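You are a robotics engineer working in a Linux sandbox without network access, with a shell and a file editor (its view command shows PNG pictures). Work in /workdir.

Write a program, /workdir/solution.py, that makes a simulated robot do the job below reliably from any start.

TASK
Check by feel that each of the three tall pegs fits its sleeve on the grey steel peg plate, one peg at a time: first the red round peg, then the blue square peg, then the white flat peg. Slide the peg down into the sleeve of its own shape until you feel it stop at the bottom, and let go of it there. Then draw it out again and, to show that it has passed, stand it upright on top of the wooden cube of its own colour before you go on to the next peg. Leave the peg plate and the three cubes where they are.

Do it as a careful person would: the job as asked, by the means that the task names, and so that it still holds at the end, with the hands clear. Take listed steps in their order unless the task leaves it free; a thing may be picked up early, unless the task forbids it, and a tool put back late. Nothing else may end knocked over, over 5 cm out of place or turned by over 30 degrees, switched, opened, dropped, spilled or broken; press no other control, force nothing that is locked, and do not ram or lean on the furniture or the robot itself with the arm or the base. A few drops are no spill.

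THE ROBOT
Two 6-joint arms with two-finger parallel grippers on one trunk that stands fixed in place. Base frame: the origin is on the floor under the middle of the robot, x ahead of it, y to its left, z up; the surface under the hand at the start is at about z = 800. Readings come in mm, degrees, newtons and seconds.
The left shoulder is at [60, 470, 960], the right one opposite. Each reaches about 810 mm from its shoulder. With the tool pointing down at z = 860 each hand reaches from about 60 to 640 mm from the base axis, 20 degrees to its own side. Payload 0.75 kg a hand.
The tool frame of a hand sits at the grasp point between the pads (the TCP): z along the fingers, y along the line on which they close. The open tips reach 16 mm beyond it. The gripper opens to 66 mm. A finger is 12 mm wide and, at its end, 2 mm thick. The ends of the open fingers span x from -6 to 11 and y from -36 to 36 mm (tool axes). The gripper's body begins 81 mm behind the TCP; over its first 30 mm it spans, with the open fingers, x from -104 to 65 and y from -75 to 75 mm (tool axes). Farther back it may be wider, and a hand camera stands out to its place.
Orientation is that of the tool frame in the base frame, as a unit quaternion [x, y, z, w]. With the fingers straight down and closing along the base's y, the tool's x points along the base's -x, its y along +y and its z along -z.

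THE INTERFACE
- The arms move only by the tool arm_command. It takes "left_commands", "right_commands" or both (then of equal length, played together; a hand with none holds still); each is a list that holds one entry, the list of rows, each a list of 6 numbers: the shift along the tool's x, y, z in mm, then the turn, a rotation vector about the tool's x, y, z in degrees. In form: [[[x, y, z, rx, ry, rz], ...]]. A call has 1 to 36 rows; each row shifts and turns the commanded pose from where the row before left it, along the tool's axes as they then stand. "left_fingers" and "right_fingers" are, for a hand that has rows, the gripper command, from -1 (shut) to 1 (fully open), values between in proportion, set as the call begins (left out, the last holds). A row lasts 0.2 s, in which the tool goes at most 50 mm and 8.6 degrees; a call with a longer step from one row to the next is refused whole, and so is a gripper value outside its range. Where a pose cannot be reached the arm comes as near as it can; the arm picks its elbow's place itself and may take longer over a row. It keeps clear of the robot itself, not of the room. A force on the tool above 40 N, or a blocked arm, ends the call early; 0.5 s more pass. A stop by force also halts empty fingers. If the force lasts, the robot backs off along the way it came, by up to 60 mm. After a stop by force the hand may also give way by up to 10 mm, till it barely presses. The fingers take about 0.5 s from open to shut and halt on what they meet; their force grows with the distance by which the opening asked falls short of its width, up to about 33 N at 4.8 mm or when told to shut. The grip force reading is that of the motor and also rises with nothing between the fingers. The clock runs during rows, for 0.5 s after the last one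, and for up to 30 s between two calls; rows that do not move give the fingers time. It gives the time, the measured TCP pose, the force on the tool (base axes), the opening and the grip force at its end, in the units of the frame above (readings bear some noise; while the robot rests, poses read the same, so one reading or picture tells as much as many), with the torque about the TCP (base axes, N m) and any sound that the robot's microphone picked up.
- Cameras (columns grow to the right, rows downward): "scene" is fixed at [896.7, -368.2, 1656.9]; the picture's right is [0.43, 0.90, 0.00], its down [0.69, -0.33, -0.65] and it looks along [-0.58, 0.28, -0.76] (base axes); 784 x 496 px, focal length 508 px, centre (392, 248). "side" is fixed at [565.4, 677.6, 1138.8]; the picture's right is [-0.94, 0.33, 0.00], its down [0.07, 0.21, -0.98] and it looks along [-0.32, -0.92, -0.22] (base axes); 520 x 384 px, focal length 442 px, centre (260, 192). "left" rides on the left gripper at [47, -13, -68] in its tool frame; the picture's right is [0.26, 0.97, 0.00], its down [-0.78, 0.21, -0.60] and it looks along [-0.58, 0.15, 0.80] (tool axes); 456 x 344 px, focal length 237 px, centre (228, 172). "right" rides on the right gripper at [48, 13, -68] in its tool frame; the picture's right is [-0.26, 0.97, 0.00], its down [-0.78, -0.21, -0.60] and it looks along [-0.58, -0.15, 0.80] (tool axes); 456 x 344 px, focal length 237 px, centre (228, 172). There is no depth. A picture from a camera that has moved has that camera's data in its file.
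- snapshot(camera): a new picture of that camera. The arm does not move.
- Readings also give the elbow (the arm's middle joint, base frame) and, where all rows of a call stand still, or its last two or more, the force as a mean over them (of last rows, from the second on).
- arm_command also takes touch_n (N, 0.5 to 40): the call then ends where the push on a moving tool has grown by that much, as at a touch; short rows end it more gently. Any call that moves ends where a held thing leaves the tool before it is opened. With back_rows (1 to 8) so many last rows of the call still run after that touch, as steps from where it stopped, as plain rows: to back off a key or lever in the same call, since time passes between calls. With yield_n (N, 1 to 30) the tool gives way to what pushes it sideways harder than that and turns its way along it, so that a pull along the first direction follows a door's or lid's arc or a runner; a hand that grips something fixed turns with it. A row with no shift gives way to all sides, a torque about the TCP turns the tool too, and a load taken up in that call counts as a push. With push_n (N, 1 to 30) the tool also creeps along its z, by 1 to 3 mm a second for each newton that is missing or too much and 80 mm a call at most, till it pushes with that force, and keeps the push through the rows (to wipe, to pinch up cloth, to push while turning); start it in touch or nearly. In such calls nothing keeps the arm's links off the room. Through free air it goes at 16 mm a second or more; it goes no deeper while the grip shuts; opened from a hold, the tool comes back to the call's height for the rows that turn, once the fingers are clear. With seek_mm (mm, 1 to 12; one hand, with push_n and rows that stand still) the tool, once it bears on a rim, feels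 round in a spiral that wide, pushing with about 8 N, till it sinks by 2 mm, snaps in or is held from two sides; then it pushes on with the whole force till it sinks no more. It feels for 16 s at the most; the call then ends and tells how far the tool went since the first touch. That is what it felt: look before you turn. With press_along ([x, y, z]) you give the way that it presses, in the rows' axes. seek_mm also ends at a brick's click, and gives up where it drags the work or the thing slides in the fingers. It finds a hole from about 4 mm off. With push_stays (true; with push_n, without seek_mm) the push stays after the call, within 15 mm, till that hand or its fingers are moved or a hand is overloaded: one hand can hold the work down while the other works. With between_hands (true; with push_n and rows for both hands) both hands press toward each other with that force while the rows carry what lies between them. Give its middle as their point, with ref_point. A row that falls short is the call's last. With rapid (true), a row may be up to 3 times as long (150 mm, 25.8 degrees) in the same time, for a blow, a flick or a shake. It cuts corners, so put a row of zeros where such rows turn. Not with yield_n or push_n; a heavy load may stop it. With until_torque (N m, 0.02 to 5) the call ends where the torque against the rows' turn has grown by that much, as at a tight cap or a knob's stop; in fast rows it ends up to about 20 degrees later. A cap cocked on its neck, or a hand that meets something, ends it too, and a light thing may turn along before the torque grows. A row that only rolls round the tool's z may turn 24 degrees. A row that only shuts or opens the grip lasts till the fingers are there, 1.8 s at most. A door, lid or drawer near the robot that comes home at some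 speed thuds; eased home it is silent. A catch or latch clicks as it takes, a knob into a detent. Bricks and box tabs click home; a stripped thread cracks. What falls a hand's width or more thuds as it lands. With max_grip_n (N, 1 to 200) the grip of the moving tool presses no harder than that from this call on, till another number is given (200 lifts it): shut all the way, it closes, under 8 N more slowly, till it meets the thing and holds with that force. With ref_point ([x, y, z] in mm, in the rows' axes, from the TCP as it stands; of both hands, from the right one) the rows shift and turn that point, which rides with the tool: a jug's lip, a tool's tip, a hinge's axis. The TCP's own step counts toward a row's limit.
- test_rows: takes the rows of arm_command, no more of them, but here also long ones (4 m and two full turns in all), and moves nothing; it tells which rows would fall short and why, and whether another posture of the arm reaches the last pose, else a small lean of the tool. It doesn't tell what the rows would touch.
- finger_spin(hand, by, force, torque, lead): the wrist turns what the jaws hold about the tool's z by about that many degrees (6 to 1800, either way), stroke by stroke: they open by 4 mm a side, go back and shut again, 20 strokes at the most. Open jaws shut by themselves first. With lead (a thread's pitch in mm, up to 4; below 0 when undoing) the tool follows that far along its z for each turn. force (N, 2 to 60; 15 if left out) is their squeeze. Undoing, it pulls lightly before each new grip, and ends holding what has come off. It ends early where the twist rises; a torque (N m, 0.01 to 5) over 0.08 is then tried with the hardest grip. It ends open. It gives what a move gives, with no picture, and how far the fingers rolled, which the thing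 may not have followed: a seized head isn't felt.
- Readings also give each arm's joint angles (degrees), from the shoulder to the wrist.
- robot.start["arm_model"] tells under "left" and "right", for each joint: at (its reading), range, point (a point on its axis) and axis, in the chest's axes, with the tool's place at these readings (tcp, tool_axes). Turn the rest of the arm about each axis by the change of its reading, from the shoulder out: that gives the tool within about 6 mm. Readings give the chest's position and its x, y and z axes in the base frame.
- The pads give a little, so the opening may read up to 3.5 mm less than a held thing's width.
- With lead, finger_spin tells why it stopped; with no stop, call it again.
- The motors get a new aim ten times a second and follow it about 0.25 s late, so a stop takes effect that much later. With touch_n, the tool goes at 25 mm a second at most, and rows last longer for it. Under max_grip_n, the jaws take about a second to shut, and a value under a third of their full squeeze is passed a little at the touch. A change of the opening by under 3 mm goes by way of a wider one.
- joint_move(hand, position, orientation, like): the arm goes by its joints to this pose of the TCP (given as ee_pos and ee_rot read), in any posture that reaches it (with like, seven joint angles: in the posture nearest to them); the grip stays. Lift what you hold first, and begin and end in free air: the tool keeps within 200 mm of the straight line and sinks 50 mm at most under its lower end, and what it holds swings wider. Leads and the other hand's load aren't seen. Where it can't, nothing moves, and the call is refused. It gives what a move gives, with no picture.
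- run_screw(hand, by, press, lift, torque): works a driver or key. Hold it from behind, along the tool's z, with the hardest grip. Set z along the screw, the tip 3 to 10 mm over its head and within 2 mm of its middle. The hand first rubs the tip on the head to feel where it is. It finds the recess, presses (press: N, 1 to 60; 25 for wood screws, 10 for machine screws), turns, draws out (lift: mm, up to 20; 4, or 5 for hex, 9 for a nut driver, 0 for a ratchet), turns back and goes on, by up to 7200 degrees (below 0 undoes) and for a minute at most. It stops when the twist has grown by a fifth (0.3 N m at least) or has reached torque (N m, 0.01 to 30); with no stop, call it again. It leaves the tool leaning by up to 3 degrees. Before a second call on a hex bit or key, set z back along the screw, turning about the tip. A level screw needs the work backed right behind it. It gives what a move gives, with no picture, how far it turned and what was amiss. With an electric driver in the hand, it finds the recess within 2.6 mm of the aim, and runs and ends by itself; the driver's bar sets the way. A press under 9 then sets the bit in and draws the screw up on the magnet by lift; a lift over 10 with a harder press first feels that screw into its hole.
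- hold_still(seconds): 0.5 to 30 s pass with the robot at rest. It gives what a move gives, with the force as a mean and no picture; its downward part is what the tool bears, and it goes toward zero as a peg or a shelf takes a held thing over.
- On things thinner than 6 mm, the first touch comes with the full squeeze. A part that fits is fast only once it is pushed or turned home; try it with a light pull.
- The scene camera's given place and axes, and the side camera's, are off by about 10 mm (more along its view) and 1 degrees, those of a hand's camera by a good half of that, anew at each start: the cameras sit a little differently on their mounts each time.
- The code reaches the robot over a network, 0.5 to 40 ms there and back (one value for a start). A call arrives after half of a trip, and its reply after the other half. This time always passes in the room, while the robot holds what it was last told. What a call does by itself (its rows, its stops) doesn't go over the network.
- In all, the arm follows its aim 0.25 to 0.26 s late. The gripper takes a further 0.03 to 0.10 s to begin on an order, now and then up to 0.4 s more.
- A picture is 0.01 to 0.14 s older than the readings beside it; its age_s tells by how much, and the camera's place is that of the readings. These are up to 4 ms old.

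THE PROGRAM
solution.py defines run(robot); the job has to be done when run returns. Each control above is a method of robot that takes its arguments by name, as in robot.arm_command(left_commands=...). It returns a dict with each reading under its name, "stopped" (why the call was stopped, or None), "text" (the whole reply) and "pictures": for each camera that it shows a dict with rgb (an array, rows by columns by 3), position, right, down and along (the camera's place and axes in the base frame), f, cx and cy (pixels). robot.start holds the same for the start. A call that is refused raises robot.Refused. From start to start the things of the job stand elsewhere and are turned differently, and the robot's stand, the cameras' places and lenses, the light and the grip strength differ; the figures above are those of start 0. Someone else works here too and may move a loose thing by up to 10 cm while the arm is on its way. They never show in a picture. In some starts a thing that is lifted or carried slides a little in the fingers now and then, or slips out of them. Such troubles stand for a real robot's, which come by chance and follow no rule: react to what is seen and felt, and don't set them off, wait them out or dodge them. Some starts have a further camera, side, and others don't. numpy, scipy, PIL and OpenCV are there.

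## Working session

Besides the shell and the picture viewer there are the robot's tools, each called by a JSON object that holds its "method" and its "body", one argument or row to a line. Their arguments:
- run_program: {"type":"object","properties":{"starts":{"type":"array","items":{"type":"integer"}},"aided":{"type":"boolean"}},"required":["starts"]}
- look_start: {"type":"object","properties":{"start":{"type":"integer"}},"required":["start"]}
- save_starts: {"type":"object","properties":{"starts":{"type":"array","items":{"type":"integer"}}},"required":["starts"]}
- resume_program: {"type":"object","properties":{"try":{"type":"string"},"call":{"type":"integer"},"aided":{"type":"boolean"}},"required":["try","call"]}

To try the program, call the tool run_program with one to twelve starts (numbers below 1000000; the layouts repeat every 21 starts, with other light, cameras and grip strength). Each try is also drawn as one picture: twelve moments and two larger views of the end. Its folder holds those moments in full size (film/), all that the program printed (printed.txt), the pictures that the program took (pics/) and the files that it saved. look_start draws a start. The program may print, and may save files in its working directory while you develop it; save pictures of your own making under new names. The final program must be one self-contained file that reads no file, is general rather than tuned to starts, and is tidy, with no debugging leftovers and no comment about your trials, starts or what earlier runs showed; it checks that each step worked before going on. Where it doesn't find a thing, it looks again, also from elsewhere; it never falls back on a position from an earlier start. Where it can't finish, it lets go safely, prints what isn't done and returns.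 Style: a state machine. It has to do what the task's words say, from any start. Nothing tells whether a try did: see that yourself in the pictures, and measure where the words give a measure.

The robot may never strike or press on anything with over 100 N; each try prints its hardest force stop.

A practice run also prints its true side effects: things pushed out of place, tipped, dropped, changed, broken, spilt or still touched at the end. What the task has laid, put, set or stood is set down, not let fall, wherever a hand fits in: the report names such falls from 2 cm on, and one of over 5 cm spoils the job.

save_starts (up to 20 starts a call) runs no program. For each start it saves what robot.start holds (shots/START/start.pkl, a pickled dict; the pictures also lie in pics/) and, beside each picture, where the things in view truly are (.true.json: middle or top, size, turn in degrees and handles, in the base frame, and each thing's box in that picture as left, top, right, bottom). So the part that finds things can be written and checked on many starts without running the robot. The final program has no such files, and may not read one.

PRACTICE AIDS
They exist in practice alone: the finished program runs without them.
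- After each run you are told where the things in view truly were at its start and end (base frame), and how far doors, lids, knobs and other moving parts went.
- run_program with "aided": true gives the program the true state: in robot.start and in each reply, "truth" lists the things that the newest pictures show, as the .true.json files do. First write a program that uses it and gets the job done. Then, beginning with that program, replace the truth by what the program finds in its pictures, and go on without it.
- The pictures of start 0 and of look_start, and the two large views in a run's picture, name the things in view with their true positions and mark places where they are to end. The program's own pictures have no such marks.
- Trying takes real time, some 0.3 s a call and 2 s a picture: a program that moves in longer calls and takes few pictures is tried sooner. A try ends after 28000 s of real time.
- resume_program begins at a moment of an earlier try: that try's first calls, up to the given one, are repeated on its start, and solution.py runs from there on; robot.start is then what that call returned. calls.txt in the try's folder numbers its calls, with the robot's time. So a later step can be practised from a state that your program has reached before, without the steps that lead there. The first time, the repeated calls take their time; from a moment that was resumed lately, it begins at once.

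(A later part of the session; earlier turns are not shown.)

```bash
cd /workdir && ls && wc -l src/*.py && cat build.sh && cat src/a_head.py src/b_shapes.py
```

```text
build.sh
dev
pics
reach.py
runs
shots
solution.py
src
start0
tab.py
   77 src/a_head.py
  132 src/b_shapes.py
  314 src/c_vision.py
   48 src/d_kin.py
  351 src/e_world.py
   94 src/f_arm.py
  264 src/g_plan.py
  312 src/h_job.py
 1592 total
#!/bin/sh
cd /workdir; cat src/*.py > solution.py
[ "$1" = final ] || cat dev/hook.py $2 >> solution.py
python3 -c "import ast;ast.parse(open('solution.py').read())" && wc -l solution.py
"""Try three pegs in their sleeves by feel and stand each on the cube of its colour.

Units are mm, degrees, newtons and seconds. A pose is a 4 x 4 matrix; a twist is a shift
followed by a rotation vector.
"""
import collections
import copy
import enum
import functools
import itertools
from dataclasses import dataclass

import cv2
import numpy as np
from scipy.spatial.transform import Rotation

# ---------------------------------------------------------------------------- geometry

inv = np.linalg.inv
norm = np.linalg.norm


def turn(x=0.0, y=0.0, z=0.0):
    return cv2.Rodrigues(np.radians([x, y, z]))[0]


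def pose(place=(0, 0, 0), axes=None):
    matrix = np.eye(4)
    matrix[:3, 3] = place
    if axes is not None:
        matrix[:3, :3] = axes
    return matrix


def from_twist(twist):
    return pose(twist[:3], turn(*twist[3:]))


def to_twist(matrix):
    return np.r_[matrix[:3, 3], np.degrees(Rotation.from_matrix(matrix[:3, :3]).as_rotvec())]


def carry(matrix, points):
    return np.asarray(points) @ matrix[:3, :3].T + matrix[:3, 3]


def raised(matrix, height):
    return pose((0, 0, height)) @ matrix


def backed(tool, distance):
    return tool @ pose((0, 0, -distance))


def gap(one, other, mm_per_degree=1.0):
    """How far two poses lie apart: the shift or the weighted turn, whichever is more."""
    angle = np.degrees(np.arccos(np.clip(((one[:3, :3] * other[:3, :3]).sum() - 1) / 2, -1, 1)))
    return max(norm(one[:3, 3] - other[:3, 3]), mm_per_degree * angle)


def line(start, end, count=8):
    twist = to_twist(inv(start) @ end)
    return [start @ from_twist(share * twist) for share in np.linspace(0, 1, count + 1)[1:]]


def yaw_of(matrix):
    return np.degrees(np.arctan2(matrix[1, 0], matrix[0, 0]))


def lean_of(matrix):
    return np.degrees(np.arccos(np.clip(matrix[2, 2], -1, 1)))


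def unit(vectors):
    return vectors / np.maximum(norm(vectors, axis=-1, keepdims=True), 1e-9)


# ---------------------------------------------------------------------------- shapes

def rectangle(length, width, z, x=0.0, y=0.0):
    signs = np.array([[1, -1, 0], [1, 1, 0], [-1, 1, 0], [-1, -1, 0]])
    return signs * [length / 2, width / 2, 0] + [x, y, z]


def circle(radius, z, x=0.0, corners=24):
    angle = np.arange(corners) * 2 * np.pi / corners
    return np.c_[x + radius * np.cos(angle), radius * np.sin(angle), np.full(corners, z)]


def rounded(length, width, radius, z):
    arcs = np.roll(circle(radius, 0, corners=12), 3, axis=0)
    centres = rectangle(length - 2 * radius, width - 2 * radius, z)
    return np.vstack([centre + arcs[np.arange(3 * k, 3 * k + 4) % 12]
                      for k, centre in enumerate(centres)])


class Solid:
    """A convex core between two rings of corners, padded all round so that its edges are rounded."""

    def __init__(self, low, high, padding=0.0):
        self.padding = padding
        count = len(low)
        index = np.arange(count)
        next_low, next_high = np.roll(low, -1, axis=0), np.roll(high, -1, axis=0)
        sides = unit(np.cross(next_low - low, high - low))
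        self.corners = np.vstack([low, high])
        self.normals = np.vstack([sides, [0, 0, -1], [0, 0, 1]])
        self.levels = np.r_[(sides * low).sum(1), -low[0, 2], high[0, 2]]
        self.starts = np.vstack([low, high, low])
        self.ends = np.vstack([next_low, next_high, high])
        self.faces = np.c_[np.tile(index, 3),
                           np.r_[index * 0 + count, index * 0 + count + 1, (index - 1) % count]]
        self.sharp = np.r_[np.ones(2 * count, bool), np.full(count, count == 4)]

    def edges(self, eye):
        """Masks of the edges on the silhouette and of the creases inside it."""
        one, other = (self.normals @ eye > self.levels)[self.faces].T
        return one ^ other, one & other & self.sharp

    def hides(self, eye, points, margin):
        room = self.levels + self.padding + margin - self.normals @ eye
        rate = (points - eye) @ self.normals.T
        share = room / np.where(abs(rate) < 1e-9, 1e-9, rate)
        enter = np.where(rate <= -1e-9, share, 0).max(1, initial=0)
        leave = np.where(rate > -1e-9, share, 1).min(1, initial=1)
        return enter < leave

    def distance(self, points):
        return (points @ self.normals.T - self.levels).max(-1) - self.padding

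    def skin(self):
        """Points all over the surface, 13 mm apart at most."""
        def between(one, other):
            return np.linspace(one, other, int(norm(other - one, axis=-1).max() / 13) + 2)
        low, high = np.split(self.corners, 2)
        rings = [*between(low * 0 + low.mean(0), low), *between(low, high), *between(high, high * 0 + high.mean(0))]
        return np.unique(np.vstack([np.vstack(between(ring, np.roll(ring, 1, axis=0))) for ring in rings]), axis=0)

    def filling(self):
        """Points all through the inside."""
        points = np.random.default_rng(0).uniform(self.corners.min(0), self.corners.max(0), (1200, 3))
        return points[self.distance(points) < -3]


@dataclass(eq=False)
class Shape:
    look: str               # how its silhouette shows: red, blue, dark or any
    solids: list
    period: float = 360.0   # the turn about z that maps it onto itself; 0 if round
    rings: tuple = ()       # further lines: (corners, look, fewest and most px per mm)
    screens: tuple = ()     # solids that hide what lies behind them but are not matched


def box(length, width, low, high, x=0.0, y=0.0):
    return Solid(rectangle(length, width, low, x, y), rectangle(length, width, high, x, y))


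def block(length, width, height, radius):
    return Solid(*(rectangle(length - 2 * radius, width - 2 * radius, side * (height / 2 - radius))
                   for side in (-1, 1)), radius)


@functools.cache
def jaws(opening):
    """The two fingers in the tool frame."""
    wedges, roots = [], []
    for side in (-1, 1):
        tip, waist, knuckle, bulge, root = (
            rectangle(length, thickness, z, x, side * (opening / 2 + recess + thickness / 2))
            for z, x, length, recess, thickness in FINGER_SECTIONS)
        wedges.append(Solid(waist, tip))
        roots += [Solid(bulge, knuckle), Solid(root, bulge)]
    return Shape("dark", wedges, screens=tuple(roots))


# z, middle and length along x, distance from the gripping plane, thickness
FINGER_SECTIONS = ((15.6, 4.9, 9.9, 0.05, 1.7), (-36.5, 0.8, 39.2, 5.2, 19.5),
                   (-34, 0.9, 41, 3.8, 21.5), (-48, 4, 56, 5, 38), (-66, 3, 58, 6, 38))
TABLE_Z = 800.0
PEG_LENGTH = 75.0
CUBE_SIDE = 45.0
SLEEVE_FLOOR = 13.0
SLEEVE_TOP = 38.0
CLEARANCE = 1.4   # between a peg and its sleeve, on each side
HALF = PEG_LENGTH / 2
SLEEVES = {"red peg": -70.0, "blue peg": 0.0, "white peg": 70.0}   # each peg's place along the plate
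SECTIONS = {"red peg": (21, 21), "blue peg": (25, 25), "white peg": (41, 15)}

SHAPES = {
    "plate": Shape(
        "dark", [Solid(rounded(219.7, 79.7, 7.2, 0), rounded(219.7, 79.7, 7.2, 8.7))],
        rings=((rectangle(33, 33, 36.5), "ridge", 0, 99),
               (rectangle(49, 23, 36.5, 70), "ridge", 0, 99),
               (circle(14.6, 36.5, -70), "ridge", 0, 0.9),
               (circle(12.1, 37.3, -70), "any", 0.9, 99),
               (circle(17.1, 37.3, -70), "any", 0.9, 99)),
        screens=(Solid(circle(17, 9, -70), circle(17, 36.5, -70)),
                 box(38, 38, 9, 36.5), box(54, 28, 9, 36.5, 70))),
    "red cube": Shape("red", [block(*3 * [CUBE_SIDE], 1.8)], 90),
    "blue cube": Shape("blue", [block(*3 * [CUBE_SIDE], 1.8)], 90),
    "red peg": Shape("red", [Solid(circle(8.3, -35.3), circle(8.3, 35.3), 2.2)], 0),
    "blue peg": Shape("blue", [block(*SECTIONS["blue peg"], PEG_LENGTH, 1.4)], 90),
    "white cube": Shape("any", [block(*3 * [CUBE_SIDE], 1.8)], 90),
    "white peg": Shape("any", [block(*SECTIONS["white peg"], PEG_LENGTH, 1.2)], 180),
}
```

```bash
cd /workdir && cat src/c_vision.py src/d_kin.py
```

```text
# ---------------------------------------------------------------------------- pictures

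LOOKS = ("any", "dark", "red", "blue", "ridge")
DIRECTIONS = 12


@functools.cache
def line_filter(direction, ridge):
    """A filter for a step or a bright line across the direction, and its peak footprint."""
    angle = np.pi * direction / DIRECTIONS
    y, x = np.mgrid[-6:7, -6:7]
    across = x * np.cos(angle) + y * np.sin(angle)
    along = y * np.cos(angle) - x * np.sin(angle)
    width = 1.3 if ridge else 0.9
    bell = np.exp(-0.5 * (across / width) ** 2 - 0.5 * (along / 2.5) ** 2)
    kernel = bell * (1 - (across / width) ** 2 if ridge else across)
    kernel -= bell * kernel.sum() / bell.sum()
    footprint = (abs(along) < 0.6) & (abs(across) < 1.6)
    return np.float32(2 * kernel / abs(kernel).sum()), np.uint8(footprint)


class View:
    """One picture, prepared for matching the edges of shapes."""

    def __init__(self, picture):
        self.rgb = np.float32(picture["rgb"])
        self.height, self.width = self.rgb.shape[:2]
        self.focal = picture["f"]
        self.centre = np.array([picture["cx"], picture["cy"]]) - 0.5
        self.grey = self.rgb.mean(2)
        soft = cv2.GaussianBlur(self.rgb, (0, 0), 0.8)
        logs = np.log(soft + 8)
        tint = logs[..., ::2] - logs[..., 1:2]
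        plain = (self.grey >= np.median(self.grey)) & (abs(tint).max(2) < 0.3)
        if plain.any():
            tint = tint - np.median(tint[plain], axis=0)
        self.masks = {"red": (tint[..., 0] > 0.36) & (tint[..., 1] > -0.6 * tint[..., 0]),
                      "blue": (tint[..., 1] - tint[..., 0] > 0.42) & (tint[..., 1] > 0.2)}
        coloured = self.masks["red"] | self.masks["blue"]
        pale = soft.mean(2) > 0.45 * np.percentile(self.grey, 80)
        wires = self.grey < 0.78 * cv2.morphologyEx(self.grey, cv2.MORPH_CLOSE, np.ones((3, 3)))
        smooth = cv2.dilate(np.uint8(wires), np.ones((9, 9))) == 0
        self.masks.update(any=(pale & (abs(tint).max(2) < 0.22)) * np.where(smooth, 1, 0.55), dark=~coloured)
        self.grain = max(0.35, 1.48 * np.median(abs(
            cv2.filter2D(self.grey, -1, line_filter(0, False)[0])[(self.grey > 40) & (self.grey < 245)])))
        self.gaps = {}

    def pixels(self, points):
        return points[..., :2] / np.maximum(points[..., 2:], 1.0) * self.focal + self.centre

    def inside(self, pixels, border=3):
        return ((pixels >= border) & (pixels < [self.width - 1 - border, self.height - 1 - border])).all(-1)

    def flat_index(self, pixels):
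        whole = np.rint(pixels).astype(np.int32)
        return whole[..., 1].clip(0, self.height - 1) * self.width + whole[..., 0].clip(0, self.width - 1)

    def gap_maps(self, look):
        """For each outward direction, the distance from every pixel to the next such edge."""
        if look not in self.gaps:
            coloured = look in ("red", "blue")
            if coloured:
                source, least = np.float32(self.masks[look]), 0.4
            else:
                level = cv2.blur(self.grey, (5, 5))
                source = self.grey
                least = 3.5 * self.grain + level * {"any": 0.004, "dark": 0.15, "ridge": 0.08}[look]
            filters = [line_filter(k, look == "ridge") for k in range(DIRECTIONS)]
            answers = np.array([cv2.filter2D(source, -1, kernel) for kernel, _ in filters])
            least = np.maximum(least, 0.8 * abs(answers).max(0))
            signed = look not in ("any", "ridge")
            maps = []
            for sign in (1, -1)[:1 + signed]:
                for answer, (_, footprint) in zip(answers, filters):
                    answer = abs(answer) if look == "any" else answer * (-sign if coloured else sign)
                    edge = (answer > least) & (answer >= cv2.dilate(answer, footprint))
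                    gap = cv2.distanceTransform(np.uint8(~edge), cv2.DIST_L2, 3)
                    gap[[0, -1]] = gap[:, [0, -1]] = 60
                    maps.append(np.uint8(4 * np.minimum(gap, 60)))
            self.gaps[look] = np.array(maps * (2 - signed)).reshape(2 * DIRECTIONS, -1)
        return self.gaps[look]

    def match(self, outline, pixels, blur, stride=1):
        """How well each of many placings of the outline's points lies on edges, from 0 to 1."""
        normals, looks = outline.normals[::stride], outline.looks[::stride]
        angle = np.arctan2(normals[:, 1], normals[:, 0])
        direction = np.rint(angle * DIRECTIONS / np.pi).astype(int) % (2 * DIRECTIONS)
        index = self.flat_index(pixels)
        worth = np.float32(1 / (1 + (np.arange(256) / 4 / blur) ** 2))
        total = np.zeros(len(pixels))
        for look in set(looks):
            chosen = looks == look
            total += worth[self.gap_maps(LOOKS[look])[direction[chosen], index[:, chosen]]].sum(1)
        return total / len(angle)

    def edge_offsets(self, outline, reach):
        """Across each outline point: the way to the picture's edge, and how clear that edge is."""
        steps = np.arange(-reach - 3, reach + 3.1, 0.5)
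        tangents = outline.normals[:, ::-1] * [1, -1]
        line = outline.pixels[:, None] + steps[:, None] * outline.normals[:, None]
        profile = np.mean([cv2.remap(self.rgb, np.float32(line + side * tangents[:, None]), None,
                                     cv2.INTER_LINEAR, borderMode=cv2.BORDER_REPLICATE)
                           for side in (-1, 0, 1)], axis=0)
        near = norm(outline.pixels[:, None] - outline.pixels, axis=2) < 5
        near = near & (outline.edges[:, None] == outline.edges)
        profile = np.float32(np.tensordot(near / near.sum(1, keepdims=True), profile, 1))
        slope = np.gradient(cv2.GaussianBlur(profile, (7, 1), 1.2), axis=1) * 5
        strength = np.sqrt((slope ** 2).mean(2))
        looks = np.array(LOOKS)[outline.looks]
        strength[looks == "dark"] *= np.where(slope[looks == "dark"].sum(2) > 0, 1, 0.3)
        for colour, axis in (("red", [-1, 1, 0]), ("blue", [1, 0, -1])):
            fading = np.gradient(cv2.GaussianBlur(np.log(profile + 8), (9, 1), 2), axis=1) @ axis
            strength[looks == colour] *= np.where(fading[looks == colour] > 0.02, 1, 0.1)
        grey = profile.mean(2)
        ridge = 3 * (cv2.GaussianBlur(grey, (11, 1), 2.0) - cv2.GaussianBlur(grey, (21, 1), 4.0))
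        strength[looks == "ridge"] = ridge[looks == "ridge"].clip(0)

        before, middle, after = strength[:, :-2], strength[:, 1:-1], strength[:, 2:]
        steps = steps[1:-1]
        peaks = (middle >= before) & (middle > after) & (abs(steps) <= reach)
        best = np.argmax(peaks * middle * np.exp(-(steps / reach) ** 2 * 1.5), axis=1)
        before, middle, after, found = (a[np.arange(len(best)), best] for a in (before, middle, after, peaks))
        offset = steps[best] + (0.25 * (after - before) / np.maximum(2 * middle - before - after, 1e-6)).clip(-0.3, 0.3)
        return offset, found * middle ** 4 / (middle ** 4 + (4 * self.grain + 1) ** 4)


class Outline:
    """Points on the edges of a shape that a camera sees; `place` is the shape's pose in the camera's frame."""

    def __init__(self, view, shape, place, others=(), spacing=3.0):
        eye = inv(place)[:3, 3]
        scale = view.focal / max(place[2, 3], 30)
        parts = []
        for solid in shape.solids:
            silhouette, creases = solid.edges(eye)
            parts.append((solid.starts[silhouette], solid.ends[silhouette], shape.look))
            if shape.look != "dark" and solid.padding * scale < 3:
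                bulge = solid.padding * unit(solid.normals[solid.faces[creases]].sum(1))
                parts.append((solid.starts[creases] + bulge, solid.ends[creases] + bulge, "any"))
        parts += [(ring, np.roll(ring, -1, axis=0), look)
                  for ring, look, low, high in shape.rings if low <= scale < high]
        starts, ends = (np.vstack([part[k] for part in parts]) for k in (0, 1))
        counts = [len(part[0]) for part in parts]
        looks = np.repeat([LOOKS.index(part[2]) for part in parts], counts)
        middles = np.repeat([(part[0] + part[1]).sum(0) / max(2 * len(part[0]), 1) for part in parts], counts, axis=0)

        first, last = carry(place, starts), carry(place, ends)
        run = view.pixels(last) - view.pixels(first)
        length = norm(run, axis=1).clip(0, 900) * (np.minimum(first[:, 2], last[:, 2]) > 5)
        ticks = np.arange(spacing / 2, length.sum(), spacing)
        edges = np.searchsorted(np.cumsum(length), ticks).clip(0, len(length) - 1)
        share = 1 - (np.cumsum(length)[edges] - ticks) / length[edges]
        share = share * first[edges, 2] / (share * first[edges, 2] + (1 - share) * last[edges, 2])
        local = starts[edges] + share[:, None] * (ends - starts)[edges]
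        points = carry(place, local)

        normals = unit(run[edges, ::-1] * [1, -1])
        inward = view.pixels(0.99 * points + 0.01 * carry(place, middles[edges])) - view.pixels(points)
        normals *= np.where((normals * inward).sum(1) > 0, -1, 1)[:, None]
        outward = unit(np.c_[normals * points[:, 2:], -(normals * points[:, :2]).sum(1)])
        points += outward * shape.solids[0].padding * (edges < counts[0])[:, None]
        looks = looks[edges]

        shown = view.inside(view.pixels(points))
        for solid in shape.screens:
            shown &= ~solid.hides(eye, local, -0.4)
        for other, other_place in others:
            back = inv(other_place)
            for solid in (*other.solids, *other.screens):
                shown &= ~solid.hides(back[:3, 3], carry(back, points), 0.8)
                if other.look == shape.look != "dark":
                    looks[solid.hides(back[:3, 3], carry(back, 9 * points), 0.8)] = LOOKS.index("any")
        self.shown = shown.mean() if len(shown) else 0.0
        self.local, self.points, self.normals = local[shown], points[shown], normals[shown]
        self.edges, self.looks = edges[shown], looks[shown]
        self.pixels = view.pixels(self.points)
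        self.axes, self.focal = place[:3, :3], view.focal

    def __len__(self):
        return len(self.edges)

    def motion(self):
        """How each point's pixel moves with a twist of the shape: points x 2 x 6."""
        spins = np.radians(np.cross(np.eye(3), self.local[:, None]))
        moves = np.concatenate([np.broadcast_to(np.eye(3), spins.shape), spins], axis=1) @ self.axes.T
        depth = self.points[:, None, 2:]
        flow = (moves[..., :2] - moves[..., 2:] * self.points[:, None, :2] / depth) * self.focal / depth
        return flow.transpose(0, 2, 1)


@dataclass
class Sighting:
    place: np.ndarray        # the fitted pose in the camera's frame
    information: np.ndarray  # what the edges tell about a twist from there
    pull: np.ndarray         # information times the twist that the edges ask for
    support: float           # the share of the shown outline that lies on edges
    surprise: float          # distance from the expected pose, in standard deviations


def rough_fit(view, shape, place, spread, others):
    """The twist that lays the outline on edges, by a narrowing random search within `spread`."""
    random = np.random.default_rng(0)
    prior = inv(spread)
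    twist = np.zeros(6)
    for stage in range(2):
        outline = Outline(view, shape, place @ from_twist(twist), others, 5.0)
        if len(outline) < 6:
            break
        motion = np.float32(outline.motion())
        effect = np.einsum("nai,naj->ij", motion, motion) / len(outline)
        scatter = np.sqrt(np.trace(effect @ spread))
        if scatter < 1.0:
            break
        blur = max(2.0, scatter / 3) if stage == 0 else 2.0
        crowd, jitter = twist[None], 2.5 * spread if stage == 0 else inv(prior + effect / 9)
        while blur > 0.9:
            noise = random.standard_normal((900, 6)) @ np.linalg.cholesky(jitter).T
            crowd = np.vstack([crowd, crowd[random.integers(len(crowd), size=900)] + noise])
            pixels = outline.pixels + np.tensordot(np.float32(crowd - twist), motion, (1, 2))
            score = view.match(outline, pixels, blur) - 0.003 * ((crowd @ prior) * crowd).sum(1)
            crowd = crowd[np.argsort(-score)[:30]]
            jitter = inv(2 * prior + effect / (0.6 * blur) ** 2)
            blur *= 0.75
        twist = crowd[0]
    return twist


def fit(view, shape, place, spread, others=()):
    """Fit a shape that is expected at `place` with the covariance `spread`; None if too little shows."""
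    spread = spread + 1e-4 * np.eye(6)
    prior = inv(spread)
    twist = rough_fit(view, shape, place, spread, others)
    for reach in (4, 3, 2.5, 2, 2):
        fitted = place @ from_twist(twist)
        outline = Outline(view, shape, fitted, others)
        if len(outline) < 10:
            return None
        offset, clarity = view.edge_offsets(outline, reach)
        rows = np.einsum("na,nai->ni", outline.normals, outline.motion())
        variance = 0.3 ** 2 + (0.15 * view.focal / outline.points[:, 2]) ** 2
        variance *= 2 + np.bincount(outline.edges)[outline.edges] / 5
        step = np.zeros(6)
        for _ in range(4):
            miss = offset - rows @ step
            weight = clarity / variance / (1 + (miss / (0.4 * reach)) ** 2) ** 2
            information, pull = rows.T @ (rows * weight[:, None]), rows.T @ (weight * offset)
            step = np.linalg.solve(information + prior, pull - prior @ twist)
        twist = to_twist(from_twist(twist) @ from_twist(step))
    hits = clarity / (1 + (miss / np.maximum(1.0, 0.5 * view.focal / outline.points[:, 2])) ** 4)
    faint = (outline.looks == LOOKS.index("any")) & (shape.look != "any")
    support = np.average(hits, weights=np.where(faint, 0.3 + 0.7 * hits, 1))
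    return Sighting(fitted, information, pull, support, np.sqrt(twist @ prior @ twist))


def cover(view, shape, place):
    """The pixels that a shape covers."""
    mask = np.zeros((view.height, view.width), np.uint8)
    for solid in (*shape.solids, *shape.screens):
        corners = carry(place, solid.corners)
        if corners[:, 2].max() > 5:
            cv2.fillConvexPoly(mask, cv2.convexHull(np.int32(view.pixels(corners).clip(-3e4, 3e4).round())), 1)
    return mask > 0


def colour_share(view, shape, place, others):
    """The share of what shows of a shape that has its colour. In front of a like thing, colour proves nothing."""
    points = carry(place, shape.solids[0].filling)
    shown, alike = view.inside(view.pixels(points)), np.zeros(len(points), bool)
    for other, other_place in others:
        back = inv(other_place)
        for solid in (*other.solids, *other.screens):
            shown &= ~solid.hides(back[:3, 3], carry(back, points), 1.5)
            if other.look == shape.look != "dark":
                alike |= solid.hides(back[:3, 3], carry(back, 9 * points), 1.0)
    hits = view.masks[shape.look].ravel()[view.flat_index(view.pixels(points))]
    weights = shown * np.where(alike, 0.15, 1)
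    return weights @ np.where(alike, 0.4, hits) / (weights.sum() + 1)


def candidates(view, camera, shape, rests, tiles, free, count=4):
    """The poses that match best among the rests, each shifted to all points of the tiles."""
    back = inv(camera)
    allowed = (cv2.blur(np.float32(view.masks[shape.look]), (5, 5)) > 0.45).ravel()
    known = np.float32(~free).ravel()
    leeway = 4.2 if shape.rings else 2.1
    found = []
    for tile in tiles:
        for height, group in itertools.groupby(rests, lambda rest: rest[2, 3]):
            centres = carry(back, tile + (0, 0, height))
            pixels = view.pixels(centres)
            spots = tile[view.inside(pixels) & allowed[view.flat_index(pixels)] & (centres[:, 2] > 40)]
            for rest in group if len(spots) else ():
                place = back @ pose(spots.mean(0)) @ rest
                scale = view.focal / place[2, 3]
                outline = Outline(view, shape, place, spacing=max(3.0, 6 * scale))
                if len(outline) < 12:
                    continue
                shifts = spots - spots.mean(0)
                for stride in (len(outline) // 12 | 1, 1):
                    moves = np.float32(shifts @ back[:3, :3].T)
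                    pixels = view.pixels(np.float32(outline.points[::stride]) + moves[:, None])
                    score = view.match(outline, pixels, max(1.5, leeway * scale), stride)
                    score -= 0.3 * known[view.flat_index(pixels)].mean(1) ** 2
                    shifts = shifts[np.argsort(-score)[:40]]
                found.append((score.max() * outline.shown ** 0.5, pose(spots.mean(0) + shifts[0]) @ rest))
    best = []
    for _, place in sorted(found, key=lambda item: -item[0]):
        if sum(norm(place[:3, 3] - other[:3, 3]) < 20 for other in best) < 2:
            best.append(place)
        if len(best) == count:
            break
    return best


# ---------------------------------------------------------------------------- kinematics

SIDES = {"left": 1, "right": -1}
SHOULDERS = {hand: np.array([60.0, 470.0 * side, 960.0]) for hand, side in SIDES.items()}
ELBOW_OFFSET, UPPER_ARM, FOREARM, HAND_LENGTH = 59.55, 300.0, 300.0, 199.7
POINTING_DOWN = np.diag([-1.0, 1.0, -1.0])

LINKS = tuple(Shape("dark", [], screens=screens) for screens in (
    (box(90, 90, -130, 340, 10),),
    (box(80, 80, -90, 330),),
    (box(169, 150, -140, -81, -19.5), box(80, 80, -230, -140), box(50, 120, -81, 10))))


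def link_poses(hand, joints):
    """Poses of the upper arm, the forearm and the tool."""
    upper = pose(SHOULDERS[hand], turn(z=joints[0]) @ turn(y=joints[1]))
    fore = upper @ pose((ELBOW_OFFSET, 0, UPPER_ARM), turn(y=joints[2]))
    wrist = fore @ pose((0, 0, FOREARM), turn(z=joints[3]) @ turn(y=joints[4]))
    return upper, fore, wrist @ pose((0, 0, HAND_LENGTH), turn(z=joints[5]))


def tool_pose(hand, joints):
    return link_poses(hand, joints)[2]


def wrist_of(hand, tool):
    return tool[:3, 3] - HAND_LENGTH * tool[:3, 2] - SHOULDERS[hand]


def joints_for(hand, tool):
    """Joint angles with the elbow up; a pose out of reach gives the stretched arm."""
    wrist = wrist_of(hand, tool)
    upper, crank = np.hypot(ELBOW_OFFSET, UPPER_ARM), np.arctan2(ELBOW_OFFSET, UPPER_ARM)
    span = min(norm(wrist), upper + FOREARM - 2)
    bend = np.arccos((span ** 2 - upper ** 2 - FOREARM ** 2) / (2 * upper * FOREARM))
    rise = np.arccos((span ** 2 + upper ** 2 - FOREARM ** 2) / (2 * upper * span))
    waist, shoulder, elbow = np.degrees([
        np.arctan2(wrist[1], wrist[0]), np.arctan2(norm(wrist[:2]), wrist[2]) - rise - crank, bend + crank])
    rest = (turn(z=waist) @ turn(y=shoulder + elbow)).T @ tool[:3, :3]
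    return np.array([waist, shoulder, elbow, *np.degrees([
        np.arctan2(rest[1, 2], rest[0, 2]), np.arccos(min(rest[2, 2], 1)), np.arctan2(rest[2, 1], -rest[2, 0])])])


def hand_axes(heading, tilt):
    """Fingers down, then tilted toward the heading; they close across it."""
    return turn(z=heading) @ turn(y=-tilt) @ POINTING_DOWN
```

```bash
cd /workdir && cat src/e_world.py
```

```text
# ---------------------------------------------------------------------------- what is believed

WORK_DEPTH, WORK_WIDTH = (170, 800), 1080
STRAY = 135   # how far from its last place a thing is first looked for
PLAY = np.array([0.7, 0.7, 0.7, 0.25, 0.25, 0.25])
ARM_ERRORS = {"mount": (3.5, 3.5, 8, 0.5, 0.5, 0.5), "joints": (1.1, 0.5, 0.6, 3, 1.4, 2.4),
              "base": (3, 3, 2.5), "tool": (1.3, 1, 1.3, 0.2, 0.2, 0.2), "play": PLAY}


def cube_of(peg):
    return peg.replace("peg", "cube")


def seats(peg, base, sweep=360):
    """The poses in which a peg stands in its sleeve or on its cube, in the frame of that base."""
    if base == "plate":
        place, step = (SLEEVES[peg], 0, SLEEVE_FLOOR + HALF), SHAPES[peg].period or 15
    else:
        place, step = (0, 0, CUBE_SIDE / 2 + HALF), 15
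    return [pose(place, turn(z=yaw)) for yaw in np.arange(0, sweep, step)]


def looseness(place, shift):
    """Standard deviations for a resting thing that may be off by so many mm along the table."""
    up = abs(place[2, :3]) > 0.7
    wobble = min(shift, 4) * 0.05 if lean_of(place) < 10 else min(shift, 7)   # a fallen peg may be propped up
    return np.r_[np.where(up, wobble, shift), np.where(up, min(2 * shift, 20), wobble)]


def upright_rests(name, level=0.0):
    height = TABLE_Z + level + {"plate": 0, "cube": CUBE_SIDE / 2, "peg": HALF}[name.split()[-1]]
    step = 5 if name == "plate" else 15
    return [pose((0, 0, height), turn(z=yaw)) for yaw in np.arange(0, SHAPES[name].period or 1, step)]


def lying_rests(peg, level=0.0, lean=90):
    reach = turn(y=-lean)[2, ::2]
    return [pose((0, 0, TABLE_Z + level + reach @ (thickness / 2, HALF)), turn(z=yaw) @ turn(y=lean) @ turn(z=roll))
            for thickness, roll in dict(zip(SECTIONS[peg], (0, 90))).items()
            for yaw in range(0, 180 if lean == 90 else 360, 12)]


def propped_rests(peg):
    """Rests of a peg that has landed on or against another thing."""
    rests = [rest for level in (SLEEVE_FLOOR - 2, SLEEVE_TOP, CUBE_SIDE) for rest in upright_rests(peg, level)]
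    for level, lean in ((9, 90), (SLEEVE_TOP, 90), (0, 79), (3, 65), (5, 50), (5, 35), (24, 18)):
        rests += lying_rests(peg, level, lean)
    return rests


class World:
    """A Kalman filter over the errors of the cameras and arms and the poses of the things."""

    def __init__(self, start):
        deviations = {"scene": (8, 8, 18, 1, 1, 1), "table": (4,)}
        deviations.update({(hand, part): value for hand in SIDES for part, value in ARM_ERRORS.items()})
        deviations.update({name: np.ones(6) for name in SHAPES})
        ends = np.cumsum([len(value) for value in deviations.values()])
        self.slots = {key: np.arange(end - len(value), end) for (key, value), end in zip(deviations.items(), ends)}
        self.state = np.zeros(ends[-1])
        self.spread = np.diag(np.concatenate(list(deviations.values())) ** 2.0)
        self.anchors = {}   # name: pose on which its state builds
        self.holders = {}   # name: hand that holds it
        self.missing = set()   # things that pictures ought to have shown where they are believed to be
        self.letdowns = []     # (name, point) where a thing turned out not to be
        self.setbacks = []     # tool poses at which a step went wrong
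        self.joints = {hand: joints_for(hand, read_tool(start, hand)) for hand in SIDES}
        self.openings = {hand: start[f"{hand}_width"] for hand in SIDES}
        self.mounts = {hand: inv(read_tool(start, hand)) @ read_camera(start["pictures"][hand]) for hand in SIDES}
        self.mounts["scene"] = read_camera(start["pictures"]["scene"])

    def part(self, key):
        return self.state[self.slots[key]]

    def base_error(self, hand):
        return pose(self.part((hand, "base")) + (0, 0, *self.part("table")))

    def tool_error(self, hand):
        return from_twist(self.part((hand, "tool")) + self.part((hand, "play")))

    def tool(self, hand, readings=None):
        """Where the tool truly is, now or at other joint readings."""
        joints = (self.joints[hand] if readings is None else readings) + self.part((hand, "joints"))
        return self.base_error(hand) @ tool_pose(hand, joints) @ self.tool_error(hand)

    def readings_for(self, hand, tool):
        """What the joints read when the tool truly is at this pose."""
        nominal = inv(self.base_error(hand)) @ tool @ inv(self.tool_error(hand))
        return joints_for(hand, nominal) - self.part((hand, "joints"))

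    def camera(self, camera):
        if camera == "scene":
            return self.mounts[camera] @ from_twist(self.part(camera))
        return self.tool(camera) @ self.mounts[camera] @ from_twist(self.part((camera, "mount")))

    def place(self, name):
        """The pose of a thing, or of a hand's fingers."""
        if name in SIDES:
            return self.tool(name)
        own = self.anchors[name] @ from_twist(self.part(name))
        return self.tool(self.holders[name]) @ own if name in self.holders else own

    def shape(self, name):
        return jaws(round(self.openings[name], 1)) if name in SIDES else SHAPES[name]

    def put(self, name, place, observer, doubt):
        """Start afresh with a thing that rests at this place as judged from a camera or another thing."""
        self.holders.pop(name, None)
        self.anchors[name] = place
        self.fade(name, 0.0, looseness(place, 60))
        seen, _ = self.seen_from(observer, name)
        ray = unit(inv(seen)[:3, 3])
        error = np.diag(np.repeat([doubt, 2 * doubt], 3) ** 2.0)
        error[:3, :3] += np.outer(ray, ray) * (5 * doubt) ** 2
        self.update(observer, name, seen, inv(error), np.zeros(6))

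    def attach(self, peg, hand, twin):
        """The fingers have shut on a peg, which centres it between them and squares it up."""
        place = inv(self.tool(hand)) @ self.place(peg) @ twin
        across = place[:3, np.argmax(abs(place[1, :3]))]
        squaring = Rotation.align_vectors([[0, np.sign(across[1]), 0]], [across])[0].as_matrix()
        self.holders[peg] = hand
        self.anchors[peg] = pose(place[:3, 3] * (1, 0, 1), squaring @ place[:3, :3])
        self.fade(peg, 0.0, self.slack(peg, 1.0) + 0.2)

    def detach(self, peg, place):
        self.put(peg, place, self.holders[peg], 1.2)
        self.loosen(peg, (0, 0, 0.5, 0.5, 0.5, 0))

    def forget(self, name):
        if name in self.anchors:
            self.letdowns.append((name, self.place(name)[:3, 3]))
        self.anchors.pop(name, None)
        self.holders.pop(name, None)

    def fade(self, key, kept, deviations):
        slot = self.slots[key]
        self.state[slot] *= kept
        self.spread[slot] *= kept
        self.spread[:, slot] *= kept
        self.spread[slot, slot] += (1 - kept ** 2) * np.square(deviations)

    def loosen(self, key, deviations):
        self.spread[self.slots[key], self.slots[key]] += np.square(deviations)

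    def take_readings(self, reply):
        for hand in SIDES:
            joints = joints_for(hand, read_tool(reply, hand))
            self.fade((hand, "play"), 0.97 * np.exp(-norm(joints - self.joints[hand]) / 25), PLAY)
            self.joints[hand] = joints
            self.openings[hand] = reply[f"{hand}_width"]

    def seen_from(self, observer, name):
        """A thing's pose in the frame of a camera or another thing, and how its twist depends on the state."""
        frame = self.place if observer in SHAPES else self.camera
        keys = ["scene", "table", *({observer, name} & set(SHAPES))]
        keys += [(hand, part) for hand in {observer, self.holders.get(name)} & set(SIDES) for part in ARM_ERRORS]
        place = inv(frame(observer)) @ self.place(name)
        slopes = np.zeros((6, len(self.state)))
        for index in np.concatenate([self.slots[key] for key in keys]):
            self.state[index] += 0.01
            slopes[:, index] = to_twist(inv(frame(observer) @ place) @ self.place(name)) / 0.01
            self.state[index] -= 0.01
        return place, slopes

    def update(self, observer, name, measured, information, pull):
        """Take in that a thing lies near the measured pose in the observer's frame."""
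        before = self.state.copy()
        for _ in range(2):
            place, slopes = self.seen_from(observer, name)
            gain = self.spread @ slopes.T @ inv(np.eye(6) + information @ slopes @ self.spread @ slopes.T)
            miss = to_twist(inv(place) @ measured) + slopes @ (self.state - before)
            self.state = before + gain @ (pull + information @ miss)
        self.spread -= gain @ information @ slopes @ self.spread
        self.spread = (self.spread + self.spread.T) / 2

    def in_the_way(self, camera, name):
        """All other shapes that a camera may see, with their poses in its frame."""
        shapes = [(self.shape(other), self.place(other))
                  for other in (*self.anchors, *SIDES) if other != name]
        for hand in set(SIDES) - {camera}:
            shapes += zip(LINKS, link_poses(hand, self.joints[hand]))
        back = inv(self.camera(camera))
        return [(shape, back @ place) for shape, place in shapes]

    def sight(self, view, camera, name):
        """Fit a thing near where it is believed to be; None unless it is clearly there."""
        place, slopes = self.seen_from(camera, name)
        shape, others = self.shape(name), self.in_the_way(camera, name)
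        sighting = fit(view, shape, place, slopes @ self.spread @ slopes.T + model_error(view, shape, place), others)
        if sighting is None or sighting.surprise > 5.5:
            return None
        if sighting.support < (0.45 if shape.look == "any" else 0.55):
            return None
        if name in SHAPES and colour_share(view, shape, sighting.place, others) < 0.6:
            return None
        return sighting

    def learn(self, view, camera, name, sighting):
        """Update the state with a sighting. The fixed camera counts less, as it repeats its errors."""
        error = model_error(view, self.shape(name), sighting.place) * (9 if camera == "scene" else 1)
        damping = inv(np.eye(6) + sighting.information @ error)
        self.update(camera, name, sighting.place, damping @ sighting.information, damping @ sighting.pull)

    def worth(self, view, camera, name):
        """How much a picture can tell about a thing: more the larger and the more of it shows."""
        place = inv(self.camera(camera)) @ self.place(name)
        outline = Outline(view, self.shape(name), place, self.in_the_way(camera, name))
        scale = view.focal / norm(place[:3, 3])
        return outline.shown * np.sqrt(min(scale, 2.0)) if len(outline) > 12 + 3 * scale and scale > 0.3 else 0.0

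    def worth_from(self, view, hand, tool, name):
        """What a hand's picture would tell about a thing if the tool were at this pose."""
        trial = copy.copy(self)
        trial.joints = {**self.joints, hand: self.readings_for(hand, tool)}
        return trial.worth(view, hand, name)

    def weigh(self, views, name):
        """Learn from pictures of a thing. Returns the evidence that it is there, and the most there could be."""
        worths = {camera: self.worth(view, camera, name) for camera, view in views.items()}
        evidence = 0.0
        for camera in sorted(filter(worths.get, worths), key=worths.get, reverse=True):
            sighting = self.sight(views[camera], camera, name)
            if sighting:
                self.learn(views[camera], camera, name, sighting)
            evidence += worths[camera] * (sighting.support - 0.45 if sighting else -0.2)
        return evidence, 0.55 * sum(worths.values())

    def doubting(self, name, shift, drop=0.0):
        """A copy of the belief in which a thing has sunk by `drop` and may have moved by `shift`."""
        trial = copy.deepcopy(self)
        trial.state[self.slots[name][:3]] -= drop * self.place(name)[2, :3]
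        trial.loosen(name, self.slack(name, shift) if name in self.holders else looseness(self.place(name), shift))
        return trial

    def supposing(self, name, place, observer, doubt):
        """A copy of the belief in which a thing rests at another place."""
        trial = copy.deepcopy(self)
        trial.put(name, place, observer, doubt)
        return trial

    def shifts(self, name):
        """Groups of beliefs in which a thing has moved a little, the likeliest first."""
        if name in self.anchors:
            yield [self.doubting(name, shift) for shift in (3, 9)]
        if name in self.holders:
            yield [self.doubting(name, 6, drop) for drop in (15, 32)]

    def leaps(self, views, name, thorough):
        """One group of beliefs in which a thing rests somewhere else; a thorough one includes fallen pegs."""
        if name in self.anchors:
            area = [(middle - STRAY, middle + STRAY) for middle in self.place(name)[:2, 3]]
        else:
            middle = self.place("plate")[1, 3] if "plate" in self.anchors else 0.0
            area = (WORK_DEPTH, (middle - WORK_WIDTH / 2, middle + WORK_WIDTH / 2))
        step = 6.0 if name == "plate" else 3.0
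        tiles = [np.mgrid[:30, :30, :1].reshape(3, -1).T * step + (x, y, 0)
                 for x, y in itertools.product(*(np.arange(low, high, 30 * step) for low, high in area))]
        frees = {camera: ~np.any([cover(view, shape, place) for shape, place in self.in_the_way(camera, name)
                                  if not (thorough and shape is SHAPES["plate"])], axis=0)
                 for camera, view in views.items()}

        def matches(rests, tiles):
            return [self.supposing(name, place, camera, 4) for camera, view in views.items()
                    for place in candidates(view, self.camera(camera), SHAPES[name], rests, tiles, frees[camera])]

        trials = matches(upright_rests(name), tiles)
        for base in {"plate", cube_of(name)} & set(self.anchors) if name in SLEEVES else ():
            trials += [self.supposing(name, self.place(base) @ seat, base, 1.5 if base == "plate" else 5)
                       for seat in seats(name, base, SHAPES[name].period or 1)[::2]]
        if thorough and name in SLEEVES:
            beside = [tile[self.distances(tile + (0, 0, TABLE_Z + 5), [name]) < HALF] for tile in tiles]
            trials += matches(lying_rests(name), tiles) + matches(propped_rests(name), beside)
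        yield trials

    def review(self, views, name, thorough=False):
        """Bring the belief about a thing in line with the pictures. Tells whether they show it."""
        best, best_evidence, enough = None, 0.15, np.inf
        if name in self.anchors:
            trial = self.doubting(name, 0.6 if name in self.holders else 0.2)
            evidence, most = trial.weigh(views, name)
            if evidence > 0:
                bonus, share = (0.08, 0.95) if name in self.holders else (0.15, 0.75)
                best, best_evidence, enough = trial, evidence + bonus * most, share * most
            elif most < 0.15:
                return False
        leaps = () if best or name in self.holders else self.leaps(views, name, thorough)
        for group in itertools.chain(self.shifts(name), leaps) if best_evidence < enough else ():
            for trial in group:
                evidence, most = trial.weigh(views, name)
                evidence *= 0.6 ** sum(name == other and norm(trial.place(name)[:3, 3] - point) < 20
                                       for other, point in self.letdowns)
                if evidence > best_evidence and not trial.overlaps(name):
                    best, best_evidence, enough = trial, evidence, max(0.6 * most, 0.2)
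            if best_evidence >= enough:
                break
        if best:
            vars(self).update(vars(best))
        self.missing = self.missing - {name} if best else self.missing | {name}
        return best is not None

    def slack(self, peg, shift):
        """Deviations of a held peg, which can slide along the pads and swing between them."""
        across = abs(self.anchors[peg][1, :3]) > 0.7
        return np.r_[np.where(across, 0.2 + shift / 20, shift), np.where(across, 1.5 * shift, 0.2 + shift / 5)]

    def stands_on(self, peg, base):
        if not {peg, base} <= set(self.anchors):
            return False
        place = inv(self.place(base) @ seats(peg, base)[0]) @ self.place(peg)
        return norm(place[:2, 3]) < (5 if base == "plate" else 15) and abs(place[2, 3]) < 5 and lean_of(place) < 8

    def distances(self, points, ignored=()):
        """From each point to the nearest of the things that stand about."""
        least = np.full(len(points), np.inf)
        for name in set(self.anchors) - set(self.holders) - set(ignored):
            local = carry(inv(self.place(name)), points)
            near = np.flatnonzero(norm(local, axis=1) < (180 if name == "plate" else 100))
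            for solid in (*SHAPES[name].solids, *SHAPES[name].screens) if len(near) else ():
                least[near] = np.minimum(least[near], solid.distance(local[near]))
        return least

    def room(self, points, ignored=()):
        return self.distances(points, ignored).min()

    def overlaps(self, name):
        sleeved = ["plate", *(peg for peg in SLEEVES if self.stands_on(peg, "plate"))]
        points = carry(self.place(name), SHAPES[name].solids[0].filling)
        return name not in self.holders and self.room(points, sleeved if name in sleeved else [name]) < -3


def model_error(view, shape, place):
    """The covariance of the twist that blur and rounded edges may add to a sighting."""
    size = np.median(np.ptp(np.vstack([solid.corners for solid in shape.solids]), axis=0))
    distance = norm(place[:3, 3])
    blur = np.hypot(0.15, 0.25 * distance / view.focal)
    ray = place[:3, :3].T @ place[:3, 3] * blur / size
    error = np.diag(np.repeat([blur, np.degrees(blur / max(size, 50)) / 1.5], 3) ** 2)
    error[:3, :3] += np.outer(ray, ray)
    return error


def read_tool(reply, hand):
    return pose(reply[f"{hand}_ee_pos"], Rotation.from_quat(reply[f"{hand}_ee_rot"]).as_matrix())


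def read_camera(picture):
    axes = np.c_[picture["right"], picture["down"], picture["along"]]
    return pose(picture["position"], Rotation.from_matrix(axes).as_matrix())
```

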